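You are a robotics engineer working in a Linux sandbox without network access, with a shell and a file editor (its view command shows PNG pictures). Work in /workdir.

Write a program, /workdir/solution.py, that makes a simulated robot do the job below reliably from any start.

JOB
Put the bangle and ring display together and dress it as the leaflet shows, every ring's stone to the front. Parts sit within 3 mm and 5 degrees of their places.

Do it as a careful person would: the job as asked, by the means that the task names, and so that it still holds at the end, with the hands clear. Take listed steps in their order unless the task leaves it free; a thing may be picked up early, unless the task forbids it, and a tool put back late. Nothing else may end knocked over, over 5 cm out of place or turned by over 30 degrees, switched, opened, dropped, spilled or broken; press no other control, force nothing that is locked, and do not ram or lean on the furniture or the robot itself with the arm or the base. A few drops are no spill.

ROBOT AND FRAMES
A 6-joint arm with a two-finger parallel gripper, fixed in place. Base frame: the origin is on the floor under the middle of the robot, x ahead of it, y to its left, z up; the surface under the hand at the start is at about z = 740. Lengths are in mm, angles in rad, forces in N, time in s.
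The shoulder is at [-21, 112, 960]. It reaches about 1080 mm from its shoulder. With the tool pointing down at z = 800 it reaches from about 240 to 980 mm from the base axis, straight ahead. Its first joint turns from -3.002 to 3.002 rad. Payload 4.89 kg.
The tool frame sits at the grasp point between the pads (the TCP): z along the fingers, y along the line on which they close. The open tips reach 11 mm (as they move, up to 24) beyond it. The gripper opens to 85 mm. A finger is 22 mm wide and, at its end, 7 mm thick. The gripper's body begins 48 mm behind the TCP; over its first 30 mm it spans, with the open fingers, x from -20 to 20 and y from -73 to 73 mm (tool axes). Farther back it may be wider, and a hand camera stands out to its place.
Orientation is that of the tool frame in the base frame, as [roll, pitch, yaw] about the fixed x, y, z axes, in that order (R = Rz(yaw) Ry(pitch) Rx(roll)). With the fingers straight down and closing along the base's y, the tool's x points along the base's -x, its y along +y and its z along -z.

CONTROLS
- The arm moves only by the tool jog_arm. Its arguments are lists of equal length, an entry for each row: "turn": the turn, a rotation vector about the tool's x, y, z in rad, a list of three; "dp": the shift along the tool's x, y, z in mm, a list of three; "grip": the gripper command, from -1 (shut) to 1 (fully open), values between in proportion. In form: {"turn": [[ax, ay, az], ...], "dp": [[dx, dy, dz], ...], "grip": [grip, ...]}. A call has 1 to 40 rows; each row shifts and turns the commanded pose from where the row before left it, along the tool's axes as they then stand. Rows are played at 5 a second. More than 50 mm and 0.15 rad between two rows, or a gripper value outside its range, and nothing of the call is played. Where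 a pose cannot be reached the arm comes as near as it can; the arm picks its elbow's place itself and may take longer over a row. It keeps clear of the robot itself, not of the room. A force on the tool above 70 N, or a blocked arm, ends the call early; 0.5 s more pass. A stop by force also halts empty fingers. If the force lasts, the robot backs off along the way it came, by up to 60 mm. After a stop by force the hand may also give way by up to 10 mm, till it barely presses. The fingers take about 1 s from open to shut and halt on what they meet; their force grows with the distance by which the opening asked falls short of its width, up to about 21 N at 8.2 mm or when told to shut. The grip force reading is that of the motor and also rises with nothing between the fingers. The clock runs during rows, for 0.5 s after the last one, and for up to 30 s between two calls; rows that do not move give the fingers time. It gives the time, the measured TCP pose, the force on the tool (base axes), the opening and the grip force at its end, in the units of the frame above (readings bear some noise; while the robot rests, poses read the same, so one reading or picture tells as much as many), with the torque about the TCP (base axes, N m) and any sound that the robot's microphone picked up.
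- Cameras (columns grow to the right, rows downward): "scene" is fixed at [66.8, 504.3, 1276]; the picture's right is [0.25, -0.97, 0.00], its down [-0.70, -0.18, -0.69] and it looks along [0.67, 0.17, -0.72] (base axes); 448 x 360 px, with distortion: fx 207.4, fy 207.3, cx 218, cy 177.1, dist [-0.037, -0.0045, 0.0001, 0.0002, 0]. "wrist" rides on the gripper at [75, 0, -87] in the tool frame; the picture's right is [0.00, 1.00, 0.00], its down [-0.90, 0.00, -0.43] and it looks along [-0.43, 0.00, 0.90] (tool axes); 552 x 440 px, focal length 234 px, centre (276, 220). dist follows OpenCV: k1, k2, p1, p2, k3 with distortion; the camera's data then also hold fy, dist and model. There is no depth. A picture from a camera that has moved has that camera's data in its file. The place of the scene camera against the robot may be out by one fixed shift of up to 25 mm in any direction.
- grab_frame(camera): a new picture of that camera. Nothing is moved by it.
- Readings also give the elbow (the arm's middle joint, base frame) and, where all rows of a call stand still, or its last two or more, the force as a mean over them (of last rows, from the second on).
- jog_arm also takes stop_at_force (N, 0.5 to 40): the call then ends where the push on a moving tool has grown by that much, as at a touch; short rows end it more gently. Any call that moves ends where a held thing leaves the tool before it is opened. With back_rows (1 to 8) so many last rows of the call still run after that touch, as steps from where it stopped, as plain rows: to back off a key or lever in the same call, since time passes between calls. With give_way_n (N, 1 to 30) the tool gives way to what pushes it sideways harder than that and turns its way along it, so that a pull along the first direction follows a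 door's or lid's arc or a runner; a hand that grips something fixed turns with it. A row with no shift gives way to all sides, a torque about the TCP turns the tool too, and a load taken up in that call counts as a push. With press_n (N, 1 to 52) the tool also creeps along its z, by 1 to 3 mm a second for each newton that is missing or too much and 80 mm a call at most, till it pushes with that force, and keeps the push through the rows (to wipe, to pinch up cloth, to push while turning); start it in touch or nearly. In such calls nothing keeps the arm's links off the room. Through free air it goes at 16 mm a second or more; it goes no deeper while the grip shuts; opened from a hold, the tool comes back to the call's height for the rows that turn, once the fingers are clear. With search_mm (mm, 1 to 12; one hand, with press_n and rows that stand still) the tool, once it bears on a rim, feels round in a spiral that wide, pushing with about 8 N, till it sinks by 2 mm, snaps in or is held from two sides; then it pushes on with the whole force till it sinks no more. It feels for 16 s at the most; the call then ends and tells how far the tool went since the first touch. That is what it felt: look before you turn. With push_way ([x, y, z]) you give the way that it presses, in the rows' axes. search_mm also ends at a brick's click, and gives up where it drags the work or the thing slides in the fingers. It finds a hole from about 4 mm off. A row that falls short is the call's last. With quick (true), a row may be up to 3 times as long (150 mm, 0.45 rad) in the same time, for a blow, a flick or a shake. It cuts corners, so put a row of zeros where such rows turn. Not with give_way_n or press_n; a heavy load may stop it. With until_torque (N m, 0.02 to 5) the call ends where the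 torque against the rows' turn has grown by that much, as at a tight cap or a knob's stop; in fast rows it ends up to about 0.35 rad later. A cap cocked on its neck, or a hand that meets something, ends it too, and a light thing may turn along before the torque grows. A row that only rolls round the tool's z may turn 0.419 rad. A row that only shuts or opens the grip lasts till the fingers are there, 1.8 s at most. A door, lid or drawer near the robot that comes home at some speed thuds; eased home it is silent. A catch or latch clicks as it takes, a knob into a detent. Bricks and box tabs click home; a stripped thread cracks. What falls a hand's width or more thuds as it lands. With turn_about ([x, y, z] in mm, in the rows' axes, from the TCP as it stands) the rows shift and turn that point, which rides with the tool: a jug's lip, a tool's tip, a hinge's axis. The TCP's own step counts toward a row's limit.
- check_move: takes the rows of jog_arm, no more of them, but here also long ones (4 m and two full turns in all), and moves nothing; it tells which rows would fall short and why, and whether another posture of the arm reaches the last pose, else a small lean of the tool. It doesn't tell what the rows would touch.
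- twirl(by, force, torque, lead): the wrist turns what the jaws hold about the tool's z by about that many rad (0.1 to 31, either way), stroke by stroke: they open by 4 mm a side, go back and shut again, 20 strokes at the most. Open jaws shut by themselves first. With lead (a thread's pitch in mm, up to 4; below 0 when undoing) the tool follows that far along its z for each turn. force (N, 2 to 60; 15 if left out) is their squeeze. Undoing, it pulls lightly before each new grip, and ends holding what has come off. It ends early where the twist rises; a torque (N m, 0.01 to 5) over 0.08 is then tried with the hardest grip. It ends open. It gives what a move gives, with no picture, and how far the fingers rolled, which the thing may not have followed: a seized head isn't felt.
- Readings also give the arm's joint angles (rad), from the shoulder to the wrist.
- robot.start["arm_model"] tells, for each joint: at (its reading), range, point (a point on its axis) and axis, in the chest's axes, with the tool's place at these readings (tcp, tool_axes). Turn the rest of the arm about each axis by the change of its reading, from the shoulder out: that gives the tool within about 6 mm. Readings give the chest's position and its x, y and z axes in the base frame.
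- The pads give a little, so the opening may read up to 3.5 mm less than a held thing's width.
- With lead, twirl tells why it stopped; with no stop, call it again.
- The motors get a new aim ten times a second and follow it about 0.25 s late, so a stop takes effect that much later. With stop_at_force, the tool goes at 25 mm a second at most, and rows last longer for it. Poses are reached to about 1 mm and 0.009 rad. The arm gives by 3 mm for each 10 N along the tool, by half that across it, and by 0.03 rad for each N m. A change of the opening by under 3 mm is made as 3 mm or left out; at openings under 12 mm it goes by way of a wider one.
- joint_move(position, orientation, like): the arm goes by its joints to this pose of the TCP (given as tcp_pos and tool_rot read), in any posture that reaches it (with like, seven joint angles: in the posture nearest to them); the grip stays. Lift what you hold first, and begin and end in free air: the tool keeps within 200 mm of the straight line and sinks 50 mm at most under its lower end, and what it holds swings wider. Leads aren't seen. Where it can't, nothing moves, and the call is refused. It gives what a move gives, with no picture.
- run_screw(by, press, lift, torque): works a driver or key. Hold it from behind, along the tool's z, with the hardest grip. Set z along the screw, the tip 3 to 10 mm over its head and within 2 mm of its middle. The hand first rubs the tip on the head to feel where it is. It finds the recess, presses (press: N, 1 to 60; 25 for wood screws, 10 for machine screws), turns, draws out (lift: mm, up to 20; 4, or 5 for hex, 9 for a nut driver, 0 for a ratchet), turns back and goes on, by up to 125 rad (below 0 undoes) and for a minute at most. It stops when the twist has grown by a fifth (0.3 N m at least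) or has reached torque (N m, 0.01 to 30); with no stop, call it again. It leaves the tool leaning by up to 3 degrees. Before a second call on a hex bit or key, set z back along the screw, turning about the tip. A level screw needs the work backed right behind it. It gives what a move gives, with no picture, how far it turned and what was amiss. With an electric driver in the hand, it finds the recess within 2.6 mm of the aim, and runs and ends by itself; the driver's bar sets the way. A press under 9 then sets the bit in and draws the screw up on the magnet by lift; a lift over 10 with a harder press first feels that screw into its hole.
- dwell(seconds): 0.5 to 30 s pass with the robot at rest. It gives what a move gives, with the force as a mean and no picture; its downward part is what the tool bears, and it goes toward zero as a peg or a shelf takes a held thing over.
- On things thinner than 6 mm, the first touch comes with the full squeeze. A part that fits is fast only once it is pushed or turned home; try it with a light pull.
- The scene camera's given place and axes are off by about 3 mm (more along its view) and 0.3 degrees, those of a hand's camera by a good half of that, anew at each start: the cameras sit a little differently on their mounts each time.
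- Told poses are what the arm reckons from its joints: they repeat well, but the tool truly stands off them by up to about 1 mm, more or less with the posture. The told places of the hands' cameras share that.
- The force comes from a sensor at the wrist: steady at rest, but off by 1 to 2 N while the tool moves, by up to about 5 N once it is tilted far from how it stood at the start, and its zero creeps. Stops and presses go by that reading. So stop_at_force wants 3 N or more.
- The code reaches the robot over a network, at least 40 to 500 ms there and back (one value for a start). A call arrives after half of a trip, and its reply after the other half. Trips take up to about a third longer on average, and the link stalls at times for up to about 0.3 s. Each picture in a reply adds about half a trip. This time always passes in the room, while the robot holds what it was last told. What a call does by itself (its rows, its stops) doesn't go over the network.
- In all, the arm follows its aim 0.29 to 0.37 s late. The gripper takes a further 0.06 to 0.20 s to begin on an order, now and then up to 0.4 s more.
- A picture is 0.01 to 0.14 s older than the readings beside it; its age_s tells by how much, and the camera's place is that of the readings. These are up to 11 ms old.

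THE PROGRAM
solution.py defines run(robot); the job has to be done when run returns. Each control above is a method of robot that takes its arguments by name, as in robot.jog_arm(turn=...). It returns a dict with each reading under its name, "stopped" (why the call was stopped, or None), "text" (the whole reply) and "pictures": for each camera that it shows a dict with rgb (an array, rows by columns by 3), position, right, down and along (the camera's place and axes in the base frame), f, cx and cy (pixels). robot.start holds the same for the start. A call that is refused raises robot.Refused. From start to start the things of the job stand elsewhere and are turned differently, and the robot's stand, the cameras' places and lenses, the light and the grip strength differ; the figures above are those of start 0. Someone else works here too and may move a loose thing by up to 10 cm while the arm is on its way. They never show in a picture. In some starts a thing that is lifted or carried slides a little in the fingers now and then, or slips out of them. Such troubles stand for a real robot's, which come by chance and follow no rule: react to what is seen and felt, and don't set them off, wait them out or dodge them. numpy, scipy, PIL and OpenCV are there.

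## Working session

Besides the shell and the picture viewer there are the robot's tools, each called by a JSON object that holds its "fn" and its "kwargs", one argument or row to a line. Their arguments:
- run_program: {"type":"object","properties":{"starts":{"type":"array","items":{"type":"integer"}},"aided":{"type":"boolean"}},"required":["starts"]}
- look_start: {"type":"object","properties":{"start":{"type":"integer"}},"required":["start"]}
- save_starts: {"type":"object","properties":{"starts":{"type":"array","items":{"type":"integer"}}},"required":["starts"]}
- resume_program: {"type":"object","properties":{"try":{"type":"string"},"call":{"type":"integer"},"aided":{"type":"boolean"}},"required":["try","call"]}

Start 0 reads:
time_s: 0.0
tcp_pos: [420.1, 423.8, 1077.1]
tool_rot: [-3.141, 0.0, 3.141]
force: [0.0, 0.0, 0.0]
torque: [0.0, 0.0, 0.0]
width: 85.1
grip_force: 0.1
joint angles: [0.623, 0.126, 0.0, 1.606, 1.731, 1.571, 0.623]
elbow: [99.2, 37.1, 1382.0]
chest position: [-0.0, -0.0, 959.9]
chest axes: [[1.0, 0.0, 0.0], [0.0, 1.0, 0.0], [0.0, 0.0, 1.0]]
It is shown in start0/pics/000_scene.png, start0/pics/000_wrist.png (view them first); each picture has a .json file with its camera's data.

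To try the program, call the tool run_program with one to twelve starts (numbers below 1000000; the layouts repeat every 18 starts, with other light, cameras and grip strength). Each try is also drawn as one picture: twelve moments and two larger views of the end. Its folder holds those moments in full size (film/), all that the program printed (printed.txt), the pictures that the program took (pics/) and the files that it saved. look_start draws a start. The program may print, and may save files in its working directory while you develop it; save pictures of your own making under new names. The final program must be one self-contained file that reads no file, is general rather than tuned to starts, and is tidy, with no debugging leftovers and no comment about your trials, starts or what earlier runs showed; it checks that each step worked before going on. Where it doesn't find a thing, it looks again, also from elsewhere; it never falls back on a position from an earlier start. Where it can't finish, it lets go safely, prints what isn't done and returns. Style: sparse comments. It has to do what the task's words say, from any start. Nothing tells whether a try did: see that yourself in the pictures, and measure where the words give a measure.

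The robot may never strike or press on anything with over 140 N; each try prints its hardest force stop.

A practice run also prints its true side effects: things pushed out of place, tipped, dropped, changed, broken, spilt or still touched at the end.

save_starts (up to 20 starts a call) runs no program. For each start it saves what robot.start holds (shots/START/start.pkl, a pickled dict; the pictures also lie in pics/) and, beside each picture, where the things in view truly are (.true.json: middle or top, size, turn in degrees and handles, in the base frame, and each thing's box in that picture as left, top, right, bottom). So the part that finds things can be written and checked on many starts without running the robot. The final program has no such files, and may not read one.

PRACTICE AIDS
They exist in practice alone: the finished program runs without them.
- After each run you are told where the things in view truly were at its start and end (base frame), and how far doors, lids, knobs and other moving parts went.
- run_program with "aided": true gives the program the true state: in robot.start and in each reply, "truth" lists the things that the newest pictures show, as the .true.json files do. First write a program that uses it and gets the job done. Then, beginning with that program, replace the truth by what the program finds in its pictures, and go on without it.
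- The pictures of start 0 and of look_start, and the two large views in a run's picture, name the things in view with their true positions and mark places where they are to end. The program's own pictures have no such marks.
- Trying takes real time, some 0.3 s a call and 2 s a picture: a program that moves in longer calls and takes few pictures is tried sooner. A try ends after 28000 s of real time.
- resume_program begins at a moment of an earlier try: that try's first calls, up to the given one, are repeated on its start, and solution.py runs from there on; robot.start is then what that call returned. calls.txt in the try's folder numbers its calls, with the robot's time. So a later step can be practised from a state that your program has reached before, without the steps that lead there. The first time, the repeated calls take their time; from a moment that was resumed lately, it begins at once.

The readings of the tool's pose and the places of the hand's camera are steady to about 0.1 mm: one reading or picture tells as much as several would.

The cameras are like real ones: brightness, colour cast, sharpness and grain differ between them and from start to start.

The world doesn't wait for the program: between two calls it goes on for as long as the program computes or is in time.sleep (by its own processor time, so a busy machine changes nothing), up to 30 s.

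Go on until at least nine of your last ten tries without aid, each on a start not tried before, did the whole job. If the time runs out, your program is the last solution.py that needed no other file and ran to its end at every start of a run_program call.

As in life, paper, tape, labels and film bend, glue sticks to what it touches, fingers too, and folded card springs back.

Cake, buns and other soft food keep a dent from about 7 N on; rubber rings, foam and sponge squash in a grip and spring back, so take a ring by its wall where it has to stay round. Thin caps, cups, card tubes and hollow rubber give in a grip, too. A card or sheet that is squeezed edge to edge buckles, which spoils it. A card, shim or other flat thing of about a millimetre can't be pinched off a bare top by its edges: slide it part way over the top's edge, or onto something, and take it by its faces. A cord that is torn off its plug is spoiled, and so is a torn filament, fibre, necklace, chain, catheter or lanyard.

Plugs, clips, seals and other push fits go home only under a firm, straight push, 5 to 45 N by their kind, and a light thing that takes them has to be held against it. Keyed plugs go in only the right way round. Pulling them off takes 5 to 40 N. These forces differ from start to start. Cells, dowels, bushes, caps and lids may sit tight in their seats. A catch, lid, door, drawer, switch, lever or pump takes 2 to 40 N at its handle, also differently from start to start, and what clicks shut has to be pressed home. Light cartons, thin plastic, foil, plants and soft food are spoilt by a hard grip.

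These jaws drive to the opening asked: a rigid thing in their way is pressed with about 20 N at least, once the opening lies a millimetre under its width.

```bash
cd /workdir; ls -laR . | head -50; cat start0/pics/*.json; nproc; python3 -c "import cv2, numpy, scipy; print(cv2.__version__, numpy.__version__, scipy.__version__)"
```

```text
.:
total 16
drwxr-xr-x  4 agent agent 4096 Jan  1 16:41 .
drwxr-xr-x 22 root  root  4096 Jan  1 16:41 ..
drwxr-xr-x  2 agent agent 4096 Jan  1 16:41 pics
drwxr-xr-x  3 agent agent 4096 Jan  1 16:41 start0

./pics:
total 8
drwxr-xr-x 2 agent agent 4096 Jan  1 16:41 .
drwxr-xr-x 4 agent agent 4096 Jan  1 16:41 ..

./start0:
total 12
drwxr-xr-x 3 agent agent 4096 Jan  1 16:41 .
drwxr-xr-x 4 agent agent 4096 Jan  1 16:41 ..
drwxr-xr-x 2 agent agent 4096 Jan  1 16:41 pics

./start0/pics:
total 600
drwxr-xr-x 2 agent agent   4096 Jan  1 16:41 .
drwxr-xr-x 3 agent agent   4096 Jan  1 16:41 ..
-rw-r--r-- 1 agent agent    272 Jan  1  1970 000_scene.json
-rw-r--r-- 1 agent agent 239271 Jan  1  1970 000_scene.png
-rw-r--r-- 1 agent agent    193 Jan  1  1970 000_wrist.json
-rw-r--r-- 1 agent agent 353778 Jan  1  1970 000_wrist.png
{"position": [66.8, 504.3, 1276.0], "right": [0.2469, -0.969, 0.0], "down": [-0.6971, -0.1776, -0.6946], "along": [0.6731, 0.1715, -0.7194], "f": 207.4, "cx": 218.0, "cy": 177.1, "fy": 207.3, "dist": [-0.037, -0.0045, 0.0001, 0.0002, 0], "model": "radial", "age_s": 0.062}{"position": [345.9, 423.6, 1164.4], "right": [-0.0002, 1.0, -0.0002], "down": [0.9024, 0.0003, 0.431], "along": [0.431, -0.0001, -0.9024], "f": 233.8, "cx": 276.0, "cy": 220.0, "age_s": 0.048}2
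4.12.0 2.3.5 1.16.1
```

View /workdir/start0/pics/000_scene.png

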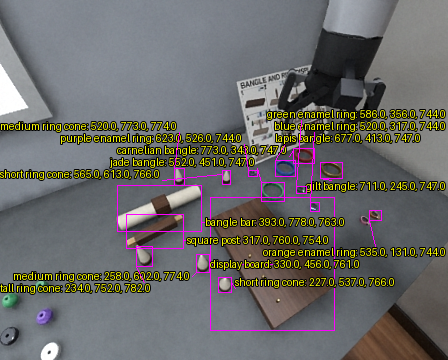

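View /workdir/start0/pics/000_wrist.png

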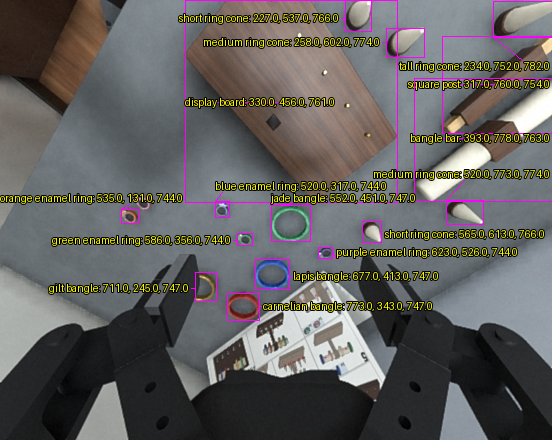

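{"fn": "save_starts", "kwargs": {
  "starts": [0,1,2,3,4,5,6,7,8,9,10,11,12,13,14,15,16,17]
}}

```text
shots/0: start.pkl, pics/000_scene.true.json, pics/000_wrist.true.json
shots/1: start.pkl, pics/000_scene.true.json, pics/000_wrist.true.json
shots/2: start.pkl, pics/000_scene.true.json, pics/000_wrist.true.json
shots/3: start.pkl, pics/000_scene.true.json, pics/000_wrist.true.json
shots/4: start.pkl, pics/000_scene.true.json, pics/000_wrist.true.json
shots/5: start.pkl, pics/000_scene.true.json, pics/000_wrist.true.json
shots/6: start.pkl, pics/000_scene.true.json, pics/000_wrist.true.json
shots/7: start.pkl, pics/000_scene.true.json, pics/000_wrist.true.json
shots/8: start.pkl, pics/000_scene.true.json, pics/000_wrist.true.json
shots/9: start.pkl, pics/000_scene.true.json, pics/000_wrist.true.json
shots/10: start.pkl, pics/000_scene.true.json, pics/000_wrist.true.json
shots/11: start.pkl, pics/000_scene.true.json, pics/000_wrist.true.json
shots/12: start.pkl, pics/000_scene.true.json, pics/000_wrist.true.json
shots/13: start.pkl, pics/000_scene.true.json, pics/000_wrist.true.json
shots/14: start.pkl, pics/000_scene.true.json, pics/000_wrist.true.json
shots/15: start.pkl, pics/000_scene.true.json, pics/000_wrist.true.json
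shots/16: start.pkl, pics/000_scene.true.json, pics/000_wrist.true.json
shots/17: start.pkl, pics/000_scene.true.json, pics/000_wrist.true.json
```

{"fn": "look_start", "kwargs": {
  "start": 1
}}

```text
time_s: 0.0
tcp_pos: [224.6, 600.4, 995.9]
tool_rot: [-3.14, 0.0, -3.141]
force: [0.0, 0.0, 0.0]
torque: [0.0, 0.0, 0.0]
width: 85.3
grip_force: 0.1
joint angles: [1.086, 0.328, 0.0, 1.566, 1.892, 1.571, 1.086]
elbow: [117.0, 123.9, 1362.0]
chest position: [-0.0, 0.0, 960.0]
chest axes: [[1.0, 0.0, 0.0], [0.0, 1.0, 0.0], [0.0, 0.0, 1.0]]
pictures: runs/002_start1/pics/000_scene.png, runs/002_start1/pics/000_wrist.png
```

```bash
cd /workdir; ls shots/0/pics; cat shots/0/pics/000_scene.true.json; echo; cat shots/0/pics/000_wrist.true.json; python3 -c "
import pickle
d=pickle.load(open('shots/0/start.pkl','rb'))
for k,v in d.items():
    if k=='pictures':
        for c,p in v.items(): print(c,{a:(b if a!='rgb' else b.shape) for a,b in p.items()})
    else: print(k,v)
"
```

```text
000_scene.json
000_scene.png
000_scene.true.json
000_wrist.json
000_wrist.png
000_wrist.true.json
{"time_s": 0.0, "things": [{"name": "display board", "centre": [330.0, 456.0, 761.0], "size": [300.0, 170.0, 43.0], "yaw": -138.0, "tilt": 0, "foot_top_z": [740.0, 783.0], "box": [210, 197, 334, 330]}, {"name": "square post", "centre": [317.0, 760.0, 754.0], "size": [28.0, 28.0, 164.0], "yaw": 48.0, "tilt": 90, "foot_top_z": [740.0, 768.0], "box": [126, 214, 183, 248]}, {"name": "bangle bar", "centre": [393.0, 778.0, 763.0], "size": [256.0, 46.0, 46.0], "yaw": -46.0, "tilt": 0, "foot_top_z": [740.0, 786.0], "box": [117, 185, 201, 231]}, {"name": "jade bangle", "centre": [552.0, 451.0, 747.0], "size": [74.0, 74.0, 15.0], "yaw": -50.0, "tilt": 0, "foot_top_z": [740.0, 755.0], "box": [261, 182, 284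, 201]}, {"name": "gilt bangle", "centre": [711.0, 245.0, 747.0], "size": [74.0, 74.0, 15.0], "yaw": -64.0, "tilt": 0, "foot_top_z": [740.0, 755.0], "box": [320, 162, 342, 178]}, {"name": "carnelian bangle", "centre": [773.0, 343.0, 747.0], "size": [74.0, 74.0, 15.0], "yaw": -38.0, "tilt": 0, "foot_top_z": [740.0, 755.0], "box": [293, 148, 314, 163]}, {"name": "lapis bangle", "centre": [677.0, 413.0, 747.0], "size": [74.0, 74.0, 15.0], "yaw": -65.0, "tilt": 0, "foot_top_z": [740.0, 755.0], "box": [275, 160, 295, 176]}, {"name": "short ring cone", "centre": [227.0, 537.0, 766.0], "size": [30.0, 31.0, 52.0], "yaw": -99.0, "tilt": 0, "foot_top_z": [740.0, 792.0], "box": [218, 277, 231, 292]}, {"name": "orange enamel ring", "centre": [535.0, 131.0, 744.0], "size": [23.0, 31.0, 9.0], "yaw": -37.0, "tilt": 0, "foot_top_z": [740.0, 749.0], "box": [369, 210, 381, 220]}, {"name": "medium ring cone", "centre": [258.0, 602.0, 774.0], "size": [30.0, 31.0, 68.0], "yaw": -91.0, "tilt": 0, "foot_top_z": [740.0, 808.0], "box": [196, 254, 209, 272]}, {"name": "blue enamel ring", "centre": [520.0, 317.0, 744.0], "size": [23.0, 31.0, 9.0], "yaw": -106.0, "tilt": 0, "foot_top_z": [740.0, 749.0], "box": [310, 202, 319, 211]}, {"name": "tall ring cone", "centre": [234.0, 752.0, 782.0], "size": [30.0, 31.0, 84.0], "yaw": -119.0, "tilt": 0, "foot_top_z": [740.0, 824.0], "box": [136, 246, 152, 266]}, {"name": "purple enamel ring", "centre": [623.0, 526.0, 744.0], "size": [23.0, 31.0, 9.0], "yaw": 27.0, "tilt": 0, "foot_top_z": [740.0, 749.0], "box": [248, 170, 257, 176]}, {"name": "medium ring cone", "centre": [520.0, 773.0, 774.0], "size": [30.0, 31.0, 68.0], "yaw": 103.0, "tilt": 0, "foot_top_z": [740.0, 808.0], "box": [174, 168, 184, 185]}, {"name": "green enamel ring", "centre": [586.0, 356.0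, 744.0], "size": [23.0, 31.0, 9.0], "yaw": -25.0, "tilt": 0, "foot_top_z": [740.0, 749.0], "box": [296, 186, 306, 193]}, {"name": "short ring cone", "centre": [565.0, 613.0, 766.0], "size": [30.0, 31.0, 52.0], "yaw": -18.0, "tilt": 0, "foot_top_z": [740.0, 792.0], "box": [222, 170, 230, 184]}]}
{"time_s": 0.0, "things": [{"name": "display board", "centre": [330.0, 456.0, 761.0], "size": [300.0, 170.0, 43.0], "yaw": -138.0, "tilt": 0, "foot_top_z": [740.0, 783.0], "box": [185, 0, 397, 202]}, {"name": "square post", "centre": [317.0, 760.0, 754.0], "size": [28.0, 28.0, 164.0], "yaw": 48.0, "tilt": 90, "foot_top_z": [740.0, 768.0], "box": [442, 36, 552, 133]}, {"name": "bangle bar", "centre": [393.0, 778.0, 763.0], "size": [256.0, 46.0, 46.0], "yaw": -46.0, "tilt": 0, "foot_top_z": [740.0, 786.0], "box": [414, 78, 552, 201]}, {"name": "jade bangle", "centre": [552.0, 451.0, 747.0], "size": [74.0, 74.0, 15.0], "yaw": -50.0, "tilt": 0, "foot_top_z": [740.0, 755.0], "box": [271, 205, 310, 241]}, {"name": "gilt bangle", "centre": [711.0, 245.0, 747.0], "size": [74.0, 74.0, 15.0], "yaw": -64.0, "tilt": 0, "foot_top_z": [740.0, 755.0], "box": [195, 272, 216, 301]}, {"name": "carnelian bangle", "centre": [773.0, 343.0, 747.0], "size": [74.0, 74.0, 15.0], "yaw": -38.0, "tilt": 0, "foot_top_z": [740.0, 755.0], "box": [227, 293, 259, 320]}, {"name": "lapis bangle", "centre": [677.0, 413.0, 747.0], "size": [74.0, 74.0, 15.0], "yaw": -65.0, "tilt": 0, "foot_top_z": [740.0, 755.0], "box": [255, 259, 289, 289]}, {"name": "short ring cone", "centre": [227.0, 537.0, 766.0], "size": [30.0, 31.0, 52.0], "yaw": -99.0, "tilt": 0, "foot_top_z": [740.0, 792.0], "box": [345, 0, 371, 31]}, {"name": "orange enamel ring", "centre": [535.0, 131.0, 744.0], "size": [23.0, 31.0, 9.0], "yaw": -37.0, "tilt":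 0, "foot_top_z": [740.0, 749.0], "box": [121, 209, 138, 223]}, {"name": "medium ring cone", "centre": [258.0, 602.0, 774.0], "size": [30.0, 31.0, 68.0], "yaw": -91.0, "tilt": 0, "foot_top_z": [740.0, 808.0], "box": [386, 28, 424, 57]}, {"name": "blue enamel ring", "centre": [520.0, 317.0, 744.0], "size": [23.0, 31.0, 9.0], "yaw": -106.0, "tilt": 0, "foot_top_z": [740.0, 749.0], "box": [215, 201, 229, 217]}, {"name": "tall ring cone", "centre": [234.0, 752.0, 782.0], "size": [30.0, 31.0, 84.0], "yaw": -119.0, "tilt": 0, "foot_top_z": [740.0, 824.0], "box": [493, 1, 552, 37]}, {"name": "purple enamel ring", "centre": [623.0, 526.0, 744.0], "size": [23.0, 31.0, 9.0], "yaw": 27.0, "tilt": 0, "foot_top_z": [740.0, 749.0], "box": [318, 247, 332, 258]}, {"name": "medium ring cone", "centre": [520.0, 773.0, 774.0], "size": [30.0, 31.0, 68.0], "yaw": 103.0, "tilt": 0, "foot_top_z": [740.0, 808.0], "box": [446, 200, 483, 224]}, {"name": "green enamel ring", "centre": [586.0, 356.0, 744.0], "size": [23.0, 31.0, 9.0], "yaw": -25.0, "tilt": 0, "foot_top_z": [740.0, 749.0], "box": [237, 233, 252, 245]}, {"name": "short ring cone", "centre": [565.0, 613.0, 766.0], "size": [30.0, 31.0, 52.0], "yaw": -18.0, "tilt": 0, "foot_top_z": [740.0, 792.0], "box": [362, 221, 381, 242]}]}stopped None
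text time_s: 0.0
tcp_pos: [420.1, 423.8, 1077.1]
tool_rot: [-3.141, 0.0, 3.141]
force: [0.0, 0.0, 0.0]
torque: [0.0, 0.0, 0.0]
width: 85.1
grip_force: 0.1
joint angles: [0.623, 0.126, 0.0, 1.606, 1.731, 1.571, 0.623]
elbow: [99.2, 37.1, 1382.0]
chest position: [-0.0, -0.0, 959.9]
chest axes: [[1.0, 0.0, 0.0], [0.0, 1.0, 0.0], [0.0, 0.0, 1.0]]
time_s 0.0
tcp_pos [420.1, 423.8, 1077.1]
tool_rot [-3.141, 0.0, 3.141]
force [0.0, 0.0, 0.0]
torque [0.0, 0.0, 0.0]
width 85.1
grip_force 0.1
joint angles [0.623, 0.126, 0.0, 1.606, 1.731, 1.571, 0.623]
elbow [99.2, 37.1, 1382.0]
chest position [-0.0, -0.0, 959.9]
chest axes [[1.0, 0.0, 0.0], [0.0, 1.0, 0.0], [0.0, 0.0, 1.0]]
scene {'position': array([  66.8,  504.3, 1276. ]), 'right': array([ 0.2469, -0.969 ,  0.    ]), 'down': array([-0.6971, -0.1776, -0.6946]), 'along': array([ 0.6731,  0.1715, -0.7194]), 'f': 207.4, 'cx': 218.0, 'cy': 177.1, 'fy': 207.3, 'dist': array([-0.037 , -0.0045,  0.0001,  0.0002,  0.    ]), 'model': 'radial', 'age_s': 0.062, 'rgb': (360, 448, 3)}
wrist {'position': array([ 345.9,  423.6, 1164.4]), 'right': array([-2.e-04,  1.e+00, -2.e-04]), 'down': array([9.024e-01, 3.000e-04, 4.310e-01]), 'along': array([ 4.310e-01, -1.000e-04, -9.024e-01]), 'f': 233.8, 'cx': 276.0, 'cy': 220.0, 'age_s': 0.048, 'rgb': (440, 552, 3)}
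arm_model {'at': [0.62291, 0.12479, 0.0, 1.60605, 1.73084, 1.57045, 0.62308], 'range': [[-2.96706, 2.96706], [-1.65806, 1.95477], [0.0, 0.0], [0.03491, 2.86234], [-1.15192, 4.76475], [-2.96706, 2.96706], [-3.05433, 3.05433]], 'point': [[60.0, 0.0, 0.0], [-20.5, 112.1, 0.0], [-20.5, 112.1, 0.0], [98.9, 36.6, 421.7], [413.2, 262.3, 359.2], [339.1, 365.5, 359.2], [420.3, 423.8, 259.2]], 'axis': [[0.0, 0.0, 1.0], [-0.5834, 0.8122, 0.0], [0.0, 0.0, 0.0], [-0.5834, 0.8122, 0.0], [0.5834, -0.8122, 0.0], [-0.8122, -0.5834, 0.0], [-0.0002, 0.0002, -1.0]], 'slides': [False, False, False, False, False, False, False], 'tcp': [420.3, 423.9, 117.2], 'tool_axes': [[-1.0, 0.0002, 0.0002], [0.0002, 1.0, 0.0002], [-0.0002, 0.0002, -1.0]]}
```

View /workdir/runs/002_start1/pics/000_scene.png

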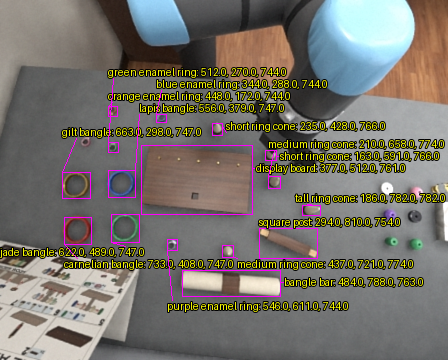

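View /workdir/runs/002_start1/pics/000_wrist.png

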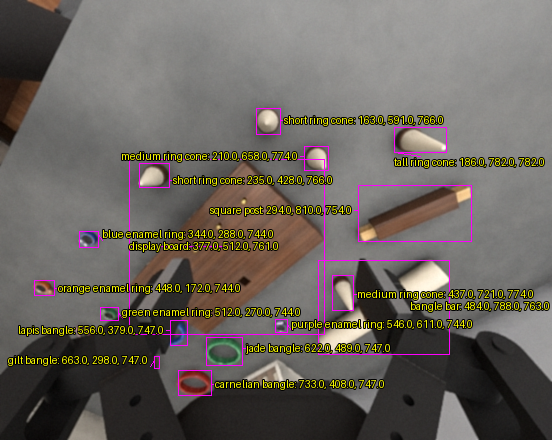

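```bash
cd /workdir; mkdir -p v; cat > mont.py <<'E'
import pickle, numpy as np, cv2
for cam in ['scene','wrist']:
  for g in range(3):
    ims=[]
    for s in range(g*6,g*6+6):
        d=pickle.load(open(f'shots/{s}/start.pkl','rb'))
        im=d['pictures'][cam]['rgb'][:,:,::-1].copy()
        im=cv2.resize(im,(660,528),interpolation=cv2.INTER_CUBIC)
        cv2.putText(im,str(s),(5,20),0,0.7,(0,255,255),2)
        ims.append(im)
    cv2.imwrite(f'v/m_{cam}{g}.png',np.vstack([np.hstack(ims[:3]),np.hstack(ims[3:])]))
E
python3 mont.py; python3 - <<'E'
import json,pickle
import numpy as np
for s in range(18):
    d=pickle.load(open(f'/workdir/shots/{s}/start.pkl','rb'))
    T={}
    for c in ['scene','wrist']:
        for t in json.load(open(f'/workdir/shots/{s}/pics/000_{c}.true.json'))['things']:
            T[(t['name'],tuple(t['centre']))]=t
    p=d['pictures']
    print('==',s,d['tcp_pos'],d['tool_rot'],'scene',p['scene']['position'],p['scene']['rgb'].shape,p['scene']['f'],'wrist',p['wrist']['rgb'].shape,p['wrist']['f'],p['wrist'].get('dist'), np.round(p['wrist']['position']-np.array(d['tcp_pos']),1), p['wrist']['along'], d['arm_model']['point'][1])
    for k,t in sorted(T.items()): print('   ',t['name'],t['centre'],t['size'],t['yaw'],t['tilt'])
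E
```

```text
== 0 [420.1, 423.8, 1077.1] [-3.141, 0.0, 3.141] scene [  66.8  504.3 1276. ] (360, 448, 3) 207.4 wrist (440, 552, 3) 233.8 None [-74.2  -0.2  87.3] [ 4.310e-01 -1.000e-04 -9.024e-01] [-20.5, 112.1, 0.0]
    bangle bar [393.0, 778.0, 763.0] [256.0, 46.0, 46.0] -46.0 0
    blue enamel ring [520.0, 317.0, 744.0] [23.0, 31.0, 9.0] -106.0 0
    carnelian bangle [773.0, 343.0, 747.0] [74.0, 74.0, 15.0] -38.0 0
    display board [330.0, 456.0, 761.0] [300.0, 170.0, 43.0] -138.0 0
    gilt bangle [711.0, 245.0, 747.0] [74.0, 74.0, 15.0] -64.0 0
    green enamel ring [586.0, 356.0, 744.0] [23.0, 31.0, 9.0] -25.0 0
    jade bangle [552.0, 451.0, 747.0] [74.0, 74.0, 15.0] -50.0 0
    lapis bangle [677.0, 413.0, 747.0] [74.0, 74.0, 15.0] -65.0 0
    medium ring cone [258.0, 602.0, 774.0] [30.0, 31.0, 68.0] -91.0 0
    medium ring cone [520.0, 773.0, 774.0] [30.0, 31.0, 68.0] 103.0 0
    orange enamel ring [535.0, 131.0, 744.0] [23.0, 31.0, 9.0] -37.0 0
    purple enamel ring [623.0, 526.0, 744.0] [23.0, 31.0, 9.0] 27.0 0
    short ring cone [227.0, 537.0, 766.0] [30.0, 31.0, 52.0] -99.0 0
    short ring cone [565.0, 613.0, 766.0] [30.0, 31.0, 52.0] -18.0 0
    square post [317.0, 760.0, 754.0] [28.0, 28.0, 164.0] 48.0 90
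    tall ring cone [234.0, 752.0, 782.0] [30.0, 31.0, 84.0] -119.0 0
== 1 [224.6, 600.4, 995.9] [-3.14, 0.0, -3.141] scene [ 397.1  646.5 1430.4] (360, 448, 3) 241.1 wrist (440, 552, 3) 233.8 None [-75.3  -0.6  87.3] [ 4.298e-01 -8.000e-04 -9.030e-01] [-62.1, 64.3, 0.0]
    bangle bar [484.0, 788.0, 763.0] [256.0, 46.0, 46.0] 136.0 0
    blue enamel ring [344.0, 288.0, 744.0] [23.0, 31.0, 9.0] 36.0 0
    carnelian bangle [733.0, 408.0, 747.0] [74.0, 74.0, 15.0] -48.0 0
    display board [377.0, 512.0, 761.0] [300.0, 170.0, 43.0] -45.0 0
    gilt bangle [663.0, 298.0, 747.0] [74.0, 74.0, 15.0] -22.0 0
    green enamel ring [512.0, 270.0, 744.0] [23.0, 31.0, 9.0] -41.0 0
    jade bangle [622.0, 489.0, 747.0] [74.0, 74.0, 15.0] -50.0 0
    lapis bangle [556.0, 379.0, 747.0] [74.0, 74.0, 15.0] -37.0 0
    medium ring cone [210.0, 658.0, 774.0] [30.0, 31.0, 68.0] -41.0 0
    medium ring cone [437.0, 721.0, 774.0] [30.0, 31.0, 68.0] 37.0 0
    orange enamel ring [448.0, 172.0, 744.0] [23.0, 31.0, 9.0] 128.0 0
    purple enamel ring [546.0, 611.0, 744.0] [23.0, 31.0, 9.0] -78.0 0
    short ring cone [163.0, 591.0, 766.0] [30.0, 31.0, 52.0] -69.0 0
    short ring cone [235.0, 428.0, 766.0] [30.0, 31.0, 52.0] 49.0 0
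    square post [294.0, 810.0, 754.0] [28.0, 28.0, 164.0] 29.0 90
    tall ring cone [186.0, 782.0, 782.0] [30.0, 31.0, 84.0] -114.0 0
== 2 [411.8, 271.2, 1001.4] [-3.141, 0.0, -3.141] scene [ 395.6  640.7 1271.2] (360, 448, 3) 192.9 wrist (440, 552, 3) 233.8 None [-75.4   0.8  87.2] [ 0.4295 -0.0014 -0.9031] [12.6, 129.6, 0.0]
    bangle bar [459.0, 785.0, 763.0] [256.0, 46.0, 46.0] 121.0 0
    blue enamel ring [347.0, 220.0, 744.0] [23.0, 31.0, 9.0] 1.0 0
    carnelian bangle [716.0, 323.0, 747.0] [74.0, 74.0, 15.0] -45.0 0
    display board [365.0, 446.0, 761.0] [300.0, 170.0, 43.0] -52.0 0
    gilt bangle [661.0, 244.0, 747.0] [74.0, 74.0, 15.0] -41.0 0
    green enamel ring [456.0, 221.0, 744.0] [23.0, 31.0, 9.0] -78.0 0
    jade bangle [638.0, 393.0, 747.0] [74.0, 74.0, 15.0] -50.0 0
    lapis bangle [555.0, 317.0, 747.0] [74.0, 74.0, 15.0] -46.0 0
    medium ring cone [44.0, 730.0, 774.0] [30.0, 31.0, 68.0] 54.0 0
    medium ring cone [202.0, 608.0, 774.0] [30.0, 31.0, 68.0] 152.0 0
    orange enamel ring [472.0, 136.0, 744.0] [23.0, 31.0, 9.0] 3.0 0
    purple enamel ring [537.0, 593.0, 744.0] [23.0, 31.0, 9.0] 60.0 0
    short ring cone [409.0, 683.0, 766.0] [30.0, 31.0, 52.0] 170.0 0
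    short ring cone [481.0, 624.0, 766.0] [30.0, 31.0, 52.0] -22.0 0
    square post [252.0, 710.0, 754.0] [28.0, 28.0, 164.0] 36.0 90
    tall ring cone [258.0, 853.0, 782.0] [30.0, 31.0, 84.0] -127.0 0
== 3 [198.7, 509.8, 1049.1] [-3.141, 0.0, 3.141] scene [ 219.5 -479.4 1440.8] (360, 448, 3) 235.7 wrist (440, 552, 3) 233.8 None [-75.3   1.1  87.3] [ 4.305e-01 -8.000e-04 -9.026e-01] [-59.6, 68.8, 0.0]
    bangle bar [534.0, 633.0, 763.0] [256.0, 46.0, 46.0] -84.0 0
    blue enamel ring [397.0, 205.0, 744.0] [23.0, 31.0, 9.0] -99.0 0
    carnelian bangle [762.0, 295.0, 747.0] [74.0, 74.0, 15.0] -43.0 0
    display board [423.0, 440.0, 761.0] [300.0, 170.0, 43.0] -45.0 0
    gilt bangle [693.0, 212.0, 747.0] [74.0, 74.0, 15.0] -62.0 0
    green enamel ring [509.0, 209.0, 744.0] [23.0, 31.0, 9.0] -63.0 0
    jade bangle [686.0, 375.0, 747.0] [74.0, 74.0, 15.0] -54.0 0
    lapis bangle [614.0, 282.0, 747.0] [74.0, 74.0, 15.0] -57.0 0
    medium ring cone [266.0, 558.0, 774.0] [30.0, 31.0, 68.0] -28.0 0
    medium ring cone [398.0, 814.0, 774.0] [30.0, 31.0, 68.0] 97.0 0
    orange enamel ring [702.0, 103.0, 744.0] [23.0, 31.0, 9.0] -4.0 0
    purple enamel ring [608.0, 507.0, 744.0] [23.0, 31.0, 9.0] 138.0 0
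    short ring cone [191.0, 490.0, 766.0] [30.0, 31.0, 52.0] 104.0 0
    short ring cone [336.0, 256.0, 766.0] [30.0, 31.0, 52.0] 74.0 0
    square post [249.0, 699.0, 754.0] [28.0, 28.0, 164.0] 30.0 90
    tall ring cone [71.0, 627.0, 782.0] [30.0, 31.0, 84.0] 111.0 0
== 4 [415.7, -246.8, 1095.5] [-3.141, -0.002, -3.142] scene [ 231.7 -646.6 1433.1] (360, 448, 3) 224.5 wrist (440, 552, 3) 233.8 None [-75.6  -0.6  87.2] [ 4.283e-01  2.000e-04 -9.036e-01] [169.9, 83.5, 0.0]
    bangle bar [916.0, -514.0, 763.0] [256.0, 46.0, 46.0] 52.0 0
    blue enamel ring [313.0, -577.0, 744.0] [23.0, 31.0, 9.0] 164.0 0
    carnelian bangle [403.0, -910.0, 747.0] [74.0, 74.0, 15.0] -134.0 0
    display board [533.0, -547.0, 761.0] [300.0, 170.0, 43.0] -132.0 0
    gilt bangle [299.0, -816.0, 747.0] [74.0, 74.0, 15.0] -124.0 0
    green enamel ring [290.0, -644.0, 744.0] [23.0, 31.0, 9.0] -177.0 0
    jade bangle [455.0, -792.0, 747.0] [74.0, 74.0, 15.0] -122.0 0
    lapis bangle [364.0, -731.0, 747.0] [74.0, 74.0, 15.0] -129.0 0
    medium ring cone [425.0, -344.0, 774.0] [30.0, 31.0, 68.0] -59.0 0
    medium ring cone [738.0, -280.0, 774.0] [30.0, 31.0, 68.0] -4.0 0
    orange enamel ring [196.0, -694.0, 744.0] [23.0, 31.0, 9.0] -77.0 0
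    purple enamel ring [582.0, -702.0, 744.0] [23.0, 31.0, 9.0] 63.0 0
    short ring cone [448.0, -418.0, 766.0] [30.0, 31.0, 52.0] -99.0 0
    short ring cone [634.0, -286.0, 766.0] [30.0, 31.0, 52.0] 98.0 0
    square post [756.0, -402.0, 754.0] [28.0, 28.0, 164.0] -76.0 90
    tall ring cone [868.0, -245.0, 782.0] [30.0, 31.0, 84.0] 64.0 0
== 5 [23.7, 590.1, 1006.1] [-3.141, 0.0, 3.141] scene [ 395.7  499.4 1429.3] (360, 448, 3) 201.1 wrist (440, 552, 3) 233.8 None [-74.2  -0.8  87.1] [ 4.299e-01  2.000e-04 -9.028e-01] [-76.1, 23.0, 0.0]
    bangle bar [471.0, 692.0, 763.0] [256.0, 46.0, 46.0] 12.0 0
    blue enamel ring [435.0, 261.0, 744.0] [23.0, 31.0, 9.0] -46.0 0
    carnelian bangle [728.0, 304.0, 747.0] [74.0, 74.0, 15.0] -66.0 0
    display board [292.0, 414.0, 761.0] [300.0, 170.0, 43.0] 56.0 0
    gilt bangle [608.0, 277.0, 747.0] [74.0, 74.0, 15.0] -132.0 0
    green enamel ring [499.0, 336.0, 744.0] [23.0, 31.0, 9.0] -156.0 0
    jade bangle [644.0, 455.0, 747.0] [74.0, 74.0, 15.0] -60.0 0
    lapis bangle [562.0, 377.0, 747.0] [74.0, 74.0, 15.0] -45.0 0
    medium ring cone [115.0, 554.0, 774.0] [30.0, 31.0, 68.0] 52.0 0
    medium ring cone [246.0, 581.0, 774.0] [30.0, 31.0, 68.0] 107.0 0
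    orange enamel ring [494.0, 98.0, 744.0] [23.0, 31.0, 9.0] -9.0 0
    purple enamel ring [482.0, 398.0, 744.0] [23.0, 31.0, 9.0] 27.0 0
    short ring cone [72.0, 477.0, 766.0] [30.0, 31.0, 52.0] 166.0 0
    short ring cone [194.0, 527.0, 766.0] [30.0, 31.0, 52.0] 20.0 0
    square post [119.0, 717.0, 754.0] [28.0, 28.0, 164.0] 65.0 90
    tall ring cone [53.0, 681.0, 782.0] [30.0, 31.0, 84.0] 45.0 0
== 6 [84.1, 548.1, 1031.8] [3.141, 0.0, 3.141] scene [ 218.9  642.  1430.3] (360, 448, 3) 192.9 wrist (440, 552, 3) 233.8 None [-74.6  -0.9  87.2] [ 0.4306 -0.0012 -0.9026] [-72.2, 39.6, 0.0]
    bangle bar [389.0, 911.0, 763.0] [256.0, 46.0, 46.0] -53.0 0
    carnelian bangle [728.0, 392.0, 747.0] [74.0, 74.0, 15.0] -45.0 0
    display board [393.0, 534.0, 761.0] [300.0, 170.0, 43.0] -44.0 0
    gilt bangle [680.0, 294.0, 747.0] [74.0, 74.0, 15.0] -37.0 0
    jade bangle [656.0, 455.0, 747.0] [74.0, 74.0, 15.0] -42.0 0
    lapis bangle [570.0, 383.0, 747.0] [74.0, 74.0, 15.0] -44.0 0
    medium ring cone [147.0, 733.0, 774.0] [30.0, 31.0, 68.0] -11.0 0
    medium ring cone [241.0, 725.0, 774.0] [30.0, 31.0, 68.0] -151.0 0
    orange enamel ring [577.0, 197.0, 744.0] [23.0, 31.0, 9.0] -28.0 0
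    purple enamel ring [590.0, 557.0, 744.0] [23.0, 31.0, 9.0] 3.0 0
    short ring cone [181.0, 637.0, 766.0] [30.0, 31.0, 52.0] -168.0 0
    short ring cone [184.0, 905.0, 766.0] [30.0, 31.0, 52.0] 156.0 0
    square post [287.0, 827.0, 754.0] [28.0, 28.0, 164.0] 51.0 90
    tall ring cone [241.0, 435.0, 782.0] [30.0, 31.0, 84.0] 3.0 0
== 7 [307.5, 355.4, 1012.2] [-3.14, 0.002, -3.139] scene [ 397.2  640.8 1270.9] (360, 448, 3) 192.9 wrist (440, 552, 3) 233.8 None [-75.2  -1.   87.1] [ 4.315e-01  2.000e-04 -9.022e-01] [-23.4, 109.9, 0.0]
    bangle bar [459.0, 721.0, 763.0] [256.0, 46.0, 46.0] 24.0 0
    blue enamel ring [486.0, 487.0, 744.0] [23.0, 31.0, 9.0] -100.0 0
    carnelian bangle [764.0, 351.0, 747.0] [74.0, 74.0, 15.0] -44.0 0
    display board [289.0, 412.0, 761.0] [300.0, 170.0, 43.0] 43.0 0
    gilt bangle [667.0, 289.0, 747.0] [74.0, 74.0, 15.0] 6.0 0
    green enamel ring [404.0, 242.0, 744.0] [23.0, 31.0, 9.0] -80.0 0
    jade bangle [649.0, 464.0, 747.0] [74.0, 74.0, 15.0] -30.0 0
    lapis bangle [533.0, 412.0, 747.0] [74.0, 74.0, 15.0] -46.0 0
    medium ring cone [185.0, 764.0, 774.0] [30.0, 31.0, 68.0] -168.0 0
    medium ring cone [253.0, 841.0, 774.0] [30.0, 31.0, 68.0] 105.0 0
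    orange enamel ring [461.0, 213.0, 744.0] [23.0, 31.0, 9.0] 153.0 0
    purple enamel ring [544.0, 618.0, 744.0] [23.0, 31.0, 9.0] 55.0 0
    short ring cone [-27.0, 652.0, 766.0] [30.0, 31.0, 52.0] 63.0 0
    short ring cone [25.0, 769.0, 766.0] [30.0, 31.0, 52.0] 64.0 0
    square post [227.0, 634.0, 754.0] [28.0, 28.0, 164.0] 74.0 90
    tall ring cone [191.0, 522.0, 782.0] [30.0, 31.0, 84.0] -20.0 0
== 8 [226.5, 385.0, 1084.3] [-3.141, 0.0, 3.141] scene [ 396.5  499.7 1429.2] (360, 448, 3) 192.9 wrist (440, 552, 3) 233.8 None [-74.8   0.8  87.1] [ 4.301e-01  6.000e-04 -9.028e-01] [-42.5, 92.4, 0.0]
    bangle bar [545.0, 897.0, 763.0] [256.0, 46.0, 46.0] -27.0 0
    blue enamel ring [512.0, 360.0, 744.0] [23.0, 31.0, 9.0] -96.0 0
    carnelian bangle [821.0, 370.0, 747.0] [74.0, 74.0, 15.0] -38.0 0
    display board [500.0, 560.0, 761.0] [300.0, 170.0, 43.0] 44.0 0
    gilt bangle [757.0, 281.0, 747.0] [74.0, 74.0, 15.0] -25.0 0
    green enamel ring [537.0, 251.0, 744.0] [23.0, 31.0, 9.0] 24.0 0
    jade bangle [704.0, 480.0, 747.0] [74.0, 74.0, 15.0] -51.0 0
    lapis bangle [583.0, 425.0, 747.0] [74.0, 74.0, 15.0] -56.0 0
    medium ring cone [256.0, 550.0, 774.0] [30.0, 31.0, 68.0] 94.0 0
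    medium ring cone [342.0, 711.0, 774.0] [30.0, 31.0, 68.0] 40.0 0
    orange enamel ring [639.0, 359.0, 744.0] [23.0, 31.0, 9.0] -42.0 0
    purple enamel ring [665.0, 546.0, 744.0] [23.0, 31.0, 9.0] 28.0 0
    short ring cone [153.0, 849.0, 766.0] [30.0, 31.0, 52.0] -61.0 0
    short ring cone [279.0, 696.0, 766.0] [30.0, 31.0, 52.0] 153.0 0
    square post [331.0, 809.0, 754.0] [28.0, 28.0, 164.0] 44.0 90
    tall ring cone [390.0, 652.0, 782.0] [30.0, 31.0, 84.0] 68.0 0
== 9 [86.2, 435.0, 1060.9] [-3.142, 0.0, 3.141] scene [ 391.   647.8 1430.8] (360, 448, 3) 193.0 wrist (440, 552, 3) 233.8 None [-74.7  -0.5  87.3] [ 4.294e-01 -5.000e-04 -9.031e-01] [-68.5, 50.3, 0.0]
    bangle bar [443.0, 764.0, 763.0] [256.0, 46.0, 46.0] 116.0 0
    blue enamel ring [285.0, 342.0, 744.0] [23.0, 31.0, 9.0] -118.0 0
    carnelian bangle [659.0, 378.0, 747.0] [74.0, 74.0, 15.0] -35.0 0
    display board [301.0, 543.0, 761.0] [300.0, 170.0, 43.0] -47.0 0
    gilt bangle [592.0, 300.0, 747.0] [74.0, 74.0, 15.0] -54.0 0
    green enamel ring [377.0, 330.0, 744.0] [23.0, 31.0, 9.0] -45.0 0
    jade bangle [572.0, 467.0, 747.0] [74.0, 74.0, 15.0] -56.0 0
    lapis bangle [501.0, 379.0, 747.0] [74.0, 74.0, 15.0] 158.0 0
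    medium ring cone [161.0, 881.0, 774.0] [30.0, 31.0, 68.0] -35.0 0
    medium ring cone [312.0, 895.0, 774.0] [30.0, 31.0, 68.0] 24.0 0
    orange enamel ring [438.0, 156.0, 744.0] [23.0, 31.0, 9.0] 176.0 0
    purple enamel ring [460.0, 599.0, 744.0] [23.0, 31.0, 9.0] 19.0 0
    short ring cone [37.0, 851.0, 766.0] [30.0, 31.0, 52.0] -97.0 0
    short ring cone [406.0, 632.0, 766.0] [30.0, 31.0, 52.0] 40.0 0
    square post [160.0, 775.0, 754.0] [28.0, 28.0, 164.0] 63.0 90
    tall ring cone [88.0, 546.0, 782.0] [30.0, 31.0, 84.0] -72.0 0
== 10 [411.8, 297.2, 1034.8] [-3.141, 0.004, -3.138] scene [  63.4  643.6 1274.9] (360, 448, 3) 201.4 wrist (440, 552, 3) 233.8 None [-74.5   0.   87.1] [ 0.4317  0.002  -0.902 ] [5.4, 126.7, 0.0]
    bangle bar [362.0, 748.0, 763.0] [256.0, 46.0, 46.0] 138.0 0
    blue enamel ring [527.0, 252.0, 744.0] [23.0, 31.0, 9.0] -6.0 0
    carnelian bangle [798.0, 288.0, 747.0] [74.0, 74.0, 15.0] 2.0 0
    display board [357.0, 320.0, 761.0] [300.0, 170.0, 43.0] -125.0 0
    gilt bangle [690.0, 230.0, 747.0] [74.0, 74.0, 15.0] -48.0 0
    green enamel ring [557.0, 194.0, 744.0] [23.0, 31.0, 9.0] -79.0 0
    jade bangle [694.0, 385.0, 747.0] [74.0, 74.0, 15.0] -43.0 0
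    lapis bangle [614.0, 309.0, 747.0] [74.0, 74.0, 15.0] -33.0 0
    medium ring cone [170.0, 546.0, 774.0] [30.0, 31.0, 68.0] 104.0 0
    medium ring cone [266.0, 485.0, 774.0] [30.0, 31.0, 68.0] -2.0 0
    orange enamel ring [728.0, 128.0, 744.0] [23.0, 31.0, 9.0] -58.0 0
    purple enamel ring [584.0, 547.0, 744.0] [23.0, 31.0, 9.0] 105.0 0
    short ring cone [447.0, 507.0, 766.0] [30.0, 31.0, 52.0] -49.0 0
    short ring cone [508.0, 522.0, 766.0] [30.0, 31.0, 52.0] 111.0 0
    square post [234.0, 688.0, 754.0] [28.0, 28.0, 164.0] 39.0 90
    tall ring cone [89.0, 634.0, 782.0] [30.0, 31.0, 84.0] 50.0 0
== 11 [510.0, 233.4, 1006.4] [3.138, -0.002, 3.138] scene [  64.5  504.4 1274.1] (360, 448, 3) 217.5 wrist (440, 552, 3) 233.8 None [-74.1  -0.8  87.4] [ 0.4305  0.0016 -0.9026] [31.3, 135.0, 0.0]
    bangle bar [386.0, 924.0, 763.0] [256.0, 46.0, 46.0] 131.0 0
    blue enamel ring [392.0, 335.0, 744.0] [23.0, 31.0, 9.0] -95.0 0
    carnelian bangle [839.0, 367.0, 747.0] [74.0, 74.0, 15.0] -42.0 0
    display board [301.0, 569.0, 761.0] [300.0, 170.0, 43.0] 140.0 0
    gilt bangle [756.0, 280.0, 747.0] [74.0, 74.0, 15.0] -42.0 0
    green enamel ring [600.0, 343.0, 744.0] [23.0, 31.0, 9.0] -39.0 0
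    jade bangle [722.0, 443.0, 747.0] [74.0, 74.0, 15.0] -47.0 0
    lapis bangle [578.0, 442.0, 747.0] [74.0, 74.0, 15.0] -20.0 0
    medium ring cone [189.0, 800.0, 774.0] [30.0, 31.0, 68.0] -50.0 0
    medium ring cone [453.0, 630.0, 774.0] [30.0, 31.0, 68.0] -52.0 0
    orange enamel ring [636.0, 178.0, 744.0] [23.0, 31.0, 9.0] -25.0 0
    purple enamel ring [554.0, 567.0, 744.0] [23.0, 31.0, 9.0] 39.0 0
    short ring cone [130.0, 759.0, 766.0] [30.0, 31.0, 52.0] 19.0 0
    short ring cone [562.0, 682.0, 766.0] [30.0, 31.0, 52.0] 167.0 0
    square post [336.0, 755.0, 754.0] [28.0, 28.0, 164.0] 42.0 90
    tall ring cone [641.0, 690.0, 782.0] [30.0, 31.0, 84.0] -22.0 0
== 12 [536.0, 81.7, 1038.6] [3.141, 0.0, -3.141] scene [ 229.4  639.9 1433.2] (360, 448, 3) 215.2 wrist (440, 552, 3) 233.8 None [-74.7  -1.   87.4] [ 4.301e-01 -8.000e-04 -9.028e-01] [75.3, 137.2, 0.0]
    bangle bar [691.0, 797.0, 763.0] [256.0, 46.0, 46.0] -46.0 0
    blue enamel ring [550.0, 311.0, 744.0] [23.0, 31.0, 9.0] -70.0 0
    carnelian bangle [916.0, 387.0, 747.0] [74.0, 74.0, 15.0] -58.0 0
    display board [596.0, 527.0, 761.0] [300.0, 170.0, 43.0] 136.0 0
    gilt bangle [843.0, 303.0, 747.0] [74.0, 74.0, 15.0] -41.0 0
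    green enamel ring [605.0, 274.0, 744.0] [23.0, 31.0, 9.0] -55.0 0
    jade bangle [846.0, 480.0, 747.0] [74.0, 74.0, 15.0] -52.0 0
    lapis bangle [765.0, 394.0, 747.0] [74.0, 74.0, 15.0] -33.0 0
    medium ring cone [268.0, 641.0, 774.0] [30.0, 31.0, 68.0] 30.0 0
    medium ring cone [421.0, 469.0, 774.0] [30.0, 31.0, 68.0] -2.0 0
    orange enamel ring [806.0, 186.0, 744.0] [23.0, 31.0, 9.0] -34.0 0
    purple enamel ring [760.0, 602.0, 744.0] [23.0, 31.0, 9.0] 8.0 0
    short ring cone [319.0, 558.0, 766.0] [30.0, 31.0, 52.0] 150.0 0
    short ring cone [425.0, 700.0, 766.0] [30.0, 31.0, 52.0] 11.0 0
    square post [490.0, 821.0, 754.0] [28.0, 28.0, 164.0] 11.0 90
    tall ring cone [661.0, 730.0, 782.0] [30.0, 31.0, 84.0] 118.0 0
== 13 [530.6, 179.2, 1090.3] [-3.142, 0.0, -3.142] scene [ 233.   497.3 1432.8] (360, 448, 3) 210.6 wrist (440, 552, 3) 233.8 None [-75.   -0.9  87.4] [ 0.4298  0.001  -0.9029] [47.0, 137.4, 0.0]
    bangle bar [602.0, 892.0, 763.0] [256.0, 46.0, 46.0] -78.0 0
    blue enamel ring [587.0, 361.0, 744.0] [23.0, 31.0, 9.0] -50.0 0
    carnelian bangle [905.0, 358.0, 747.0] [74.0, 74.0, 15.0] -54.0 0
    display board [446.0, 470.0, 761.0] [300.0, 170.0, 43.0] -133.0 0
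    gilt bangle [811.0, 292.0, 747.0] [74.0, 74.0, 15.0] -50.0 0
    green enamel ring [636.0, 285.0, 744.0] [23.0, 31.0, 9.0] -66.0 0
    jade bangle [799.0, 492.0, 747.0] [74.0, 74.0, 15.0] -38.0 0
    lapis bangle [686.0, 418.0, 747.0] [74.0, 74.0, 15.0] -28.0 0
    medium ring cone [241.0, 716.0, 774.0] [30.0, 31.0, 68.0] 19.0 0
    medium ring cone [392.0, 766.0, 774.0] [30.0, 31.0, 68.0] 129.0 0
    orange enamel ring [715.0, 171.0, 744.0] [23.0, 31.0, 9.0] -24.0 0
    purple enamel ring [635.0, 613.0, 744.0] [23.0, 31.0, 9.0] 46.0 0
    short ring cone [278.0, 610.0, 766.0] [30.0, 31.0, 52.0] -84.0 0
    short ring cone [316.0, 707.0, 766.0] [30.0, 31.0, 52.0] 30.0 0
    square post [437.0, 849.0, 754.0] [28.0, 28.0, 164.0] 64.0 90
    tall ring cone [505.0, 678.0, 782.0] [30.0, 31.0, 84.0] -153.0 0
== 14 [149.0, 543.0, 1041.0] [-3.141, 0.0, -3.141] scene [ 394.6  646.  1431. ] (360, 448, 3) 213.7 wrist (440, 552, 3) 233.8 None [-77.   -0.4  86.9] [ 0.4285  0.0011 -0.9035] [-66.6, 54.8, 0.0]
    bangle bar [408.0, 906.0, 763.0] [256.0, 46.0, 46.0] -37.0 0
    blue enamel ring [507.0, 285.0, 744.0] [23.0, 31.0, 9.0] -93.0 0
    carnelian bangle [875.0, 393.0, 747.0] [74.0, 74.0, 15.0] -64.0 0
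    display board [429.0, 465.0, 761.0] [300.0, 170.0, 43.0] -116.0 0
    gilt bangle [806.0, 292.0, 747.0] [74.0, 74.0, 15.0] -55.0 0
    green enamel ring [642.0, 306.0, 744.0] [23.0, 31.0, 9.0] -68.0 0
    jade bangle [809.0, 484.0, 747.0] [74.0, 74.0, 15.0] -65.0 0
    lapis bangle [653.0, 417.0, 747.0] [74.0, 74.0, 15.0] -43.0 0
    medium ring cone [172.0, 613.0, 774.0] [30.0, 31.0, 68.0] 68.0 0
    medium ring cone [302.0, 621.0, 774.0] [30.0, 31.0, 68.0] -117.0 0
    orange enamel ring [637.0, 194.0, 744.0] [23.0, 31.0, 9.0] 6.0 0
    purple enamel ring [690.0, 490.0, 744.0] [23.0, 31.0, 9.0] -107.0 0
    short ring cone [508.0, 713.0, 766.0] [30.0, 31.0, 52.0] 58.0 0
    short ring cone [657.0, 676.0, 766.0] [30.0, 31.0, 52.0] -76.0 0
    square post [309.0, 729.0, 754.0] [28.0, 28.0, 164.0] 38.0 90
    tall ring cone [264.0, 544.0, 782.0] [30.0, 31.0, 84.0] 153.0 0
== 15 [247.1, 514.0, 1011.7] [-3.14, 0.0, 3.142] scene [  65.4 -481.5 1448. ] (360, 448, 3) 224.0 wrist (440, 552, 3) 233.8 None [-75.4   0.4  87.5] [ 0.43   -0.0013 -0.9029] [-54.2, 77.5, 0.0]
    bangle bar [360.0, 887.0, 763.0] [256.0, 46.0, 46.0] -57.0 0
    blue enamel ring [361.0, 330.0, 744.0] [23.0, 31.0, 9.0] 112.0 0
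    carnelian bangle [760.0, 356.0, 747.0] [74.0, 74.0, 15.0] -46.0 0
    display board [429.0, 500.0, 761.0] [300.0, 170.0, 43.0] -45.0 0
    gilt bangle [691.0, 294.0, 747.0] [74.0, 74.0, 15.0] -46.0 0
    green enamel ring [445.0, 231.0, 744.0] [23.0, 31.0, 9.0] -46.0 0
    jade bangle [688.0, 426.0, 747.0] [74.0, 74.0, 15.0] -52.0 0
    lapis bangle [588.0, 356.0, 747.0] [74.0, 74.0, 15.0] -37.0 0
    medium ring cone [68.0, 650.0, 774.0] [30.0, 31.0, 68.0] -22.0 0
    medium ring cone [179.0, 500.0, 774.0] [30.0, 31.0, 68.0] -109.0 0
    orange enamel ring [508.0, 178.0, 744.0] [23.0, 31.0, 9.0] -4.0 0
    purple enamel ring [573.0, 541.0, 744.0] [23.0, 31.0, 9.0] -169.0 0
    short ring cone [71.0, 748.0, 766.0] [30.0, 31.0, 52.0] 131.0 0
    short ring cone [548.0, 707.0, 766.0] [30.0, 31.0, 52.0] -72.0 0
    square post [247.0, 759.0, 754.0] [28.0, 28.0, 164.0] 53.0 90
    tall ring cone [192.0, 630.0, 782.0] [30.0, 31.0, 84.0] -136.0 0
== 16 [159.8, 437.7, 1046.0] [3.142, 0.0, 3.141] scene [ 399.4  645.5 1429.5] (360, 448, 3) 236.2 wrist (440, 552, 3) 233.8 None [-74.2   0.2  87.3] [ 4.300e-01  4.000e-04 -9.028e-01] [-59.2, 69.5, 0.0]
    bangle bar [83.0, 648.0, 763.0] [256.0, 46.0, 46.0] -157.0 0
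    blue enamel ring [512.0, 327.0, 744.0] [23.0, 31.0, 9.0] -78.0 0
    carnelian bangle [763.0, 348.0, 747.0] [74.0, 74.0, 15.0] -46.0 0
    display board [331.0, 406.0, 761.0] [300.0, 170.0, 43.0] 17.0 0
    gilt bangle [685.0, 288.0, 747.0] [74.0, 74.0, 15.0] 138.0 0
    green enamel ring [459.0, 220.0, 744.0] [23.0, 31.0, 9.0] -41.0 0
    jade bangle [679.0, 431.0, 747.0] [74.0, 74.0, 15.0] 49.0 0
    lapis bangle [599.0, 353.0, 747.0] [74.0, 74.0, 15.0] -44.0 0
    medium ring cone [172.0, 802.0, 774.0] [30.0, 31.0, 68.0] 128.0 0
    medium ring cone [327.0, 840.0, 774.0] [30.0, 31.0, 68.0] -10.0 0
    orange enamel ring [544.0, 127.0, 744.0] [23.0, 31.0, 9.0] -21.0 0
    purple enamel ring [582.0, 505.0, 744.0] [23.0, 31.0, 9.0] 57.0 0
    short ring cone [196.0, 591.0, 766.0] [30.0, 31.0, 52.0] 131.0 0
    short ring cone [576.0, 713.0, 766.0] [30.0, 31.0, 52.0] 69.0 0
    square post [375.0, 716.0, 754.0] [28.0, 28.0, 164.0] 41.0 90
    tall ring cone [263.0, 649.0, 782.0] [30.0, 31.0, 84.0] 46.0 0
== 17 [526.9, 316.9, 1038.0] [-3.14, 0.0, -3.139] scene [ 236.1  638.1 1279.1] (360, 448, 3) 223.1 wrist (440, 552, 3) 233.8 None [-76.   -0.1  87.1] [ 0.4299 -0.0021 -0.9029] [11.7, 129.3, 0.0]
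    bangle bar [891.0, 419.0, 763.0] [256.0, 46.0, 46.0] -117.0 0
    blue enamel ring [466.0, 179.0, 744.0] [23.0, 31.0, 9.0] -128.0 0
    carnelian bangle [787.0, -65.0, 747.0] [74.0, 74.0, 15.0] -97.0 0
    display board [667.0, 294.0, 761.0] [300.0, 170.0, 43.0] -90.0 0
    gilt bangle [672.0, -44.0, 747.0] [74.0, 74.0, 15.0] -90.0 0
    green enamel ring [507.0, 127.0, 744.0] [23.0, 31.0, 9.0] -112.0 0
    jade bangle [785.0, 68.0, 747.0] [74.0, 74.0, 15.0] -114.0 0
    lapis bangle [663.0, 83.0, 747.0] [74.0, 74.0, 15.0] -95.0 0
    medium ring cone [430.0, 484.0, 774.0] [30.0, 31.0, 68.0] -5.0 0
    medium ring cone [932.0, 631.0, 774.0] [30.0, 31.0, 68.0] -149.0 0
    orange enamel ring [524.0, -8.0, 744.0] [23.0, 31.0, 9.0] -87.0 0
    purple enamel ring [802.0, 214.0, 744.0] [23.0, 31.0, 9.0] -7.0 0
    short ring cone [521.0, 223.0, 766.0] [30.0, 31.0, 52.0] -104.0 0
    short ring cone [547.0, 641.0, 766.0] [30.0, 31.0, 52.0] 49.0 0
    square post [743.0, 588.0, 754.0] [28.0, 28.0, 164.0] 21.0 90
    tall ring cone [530.0, 506.0, 782.0] [30.0, 31.0, 84.0] -100.0 0
```

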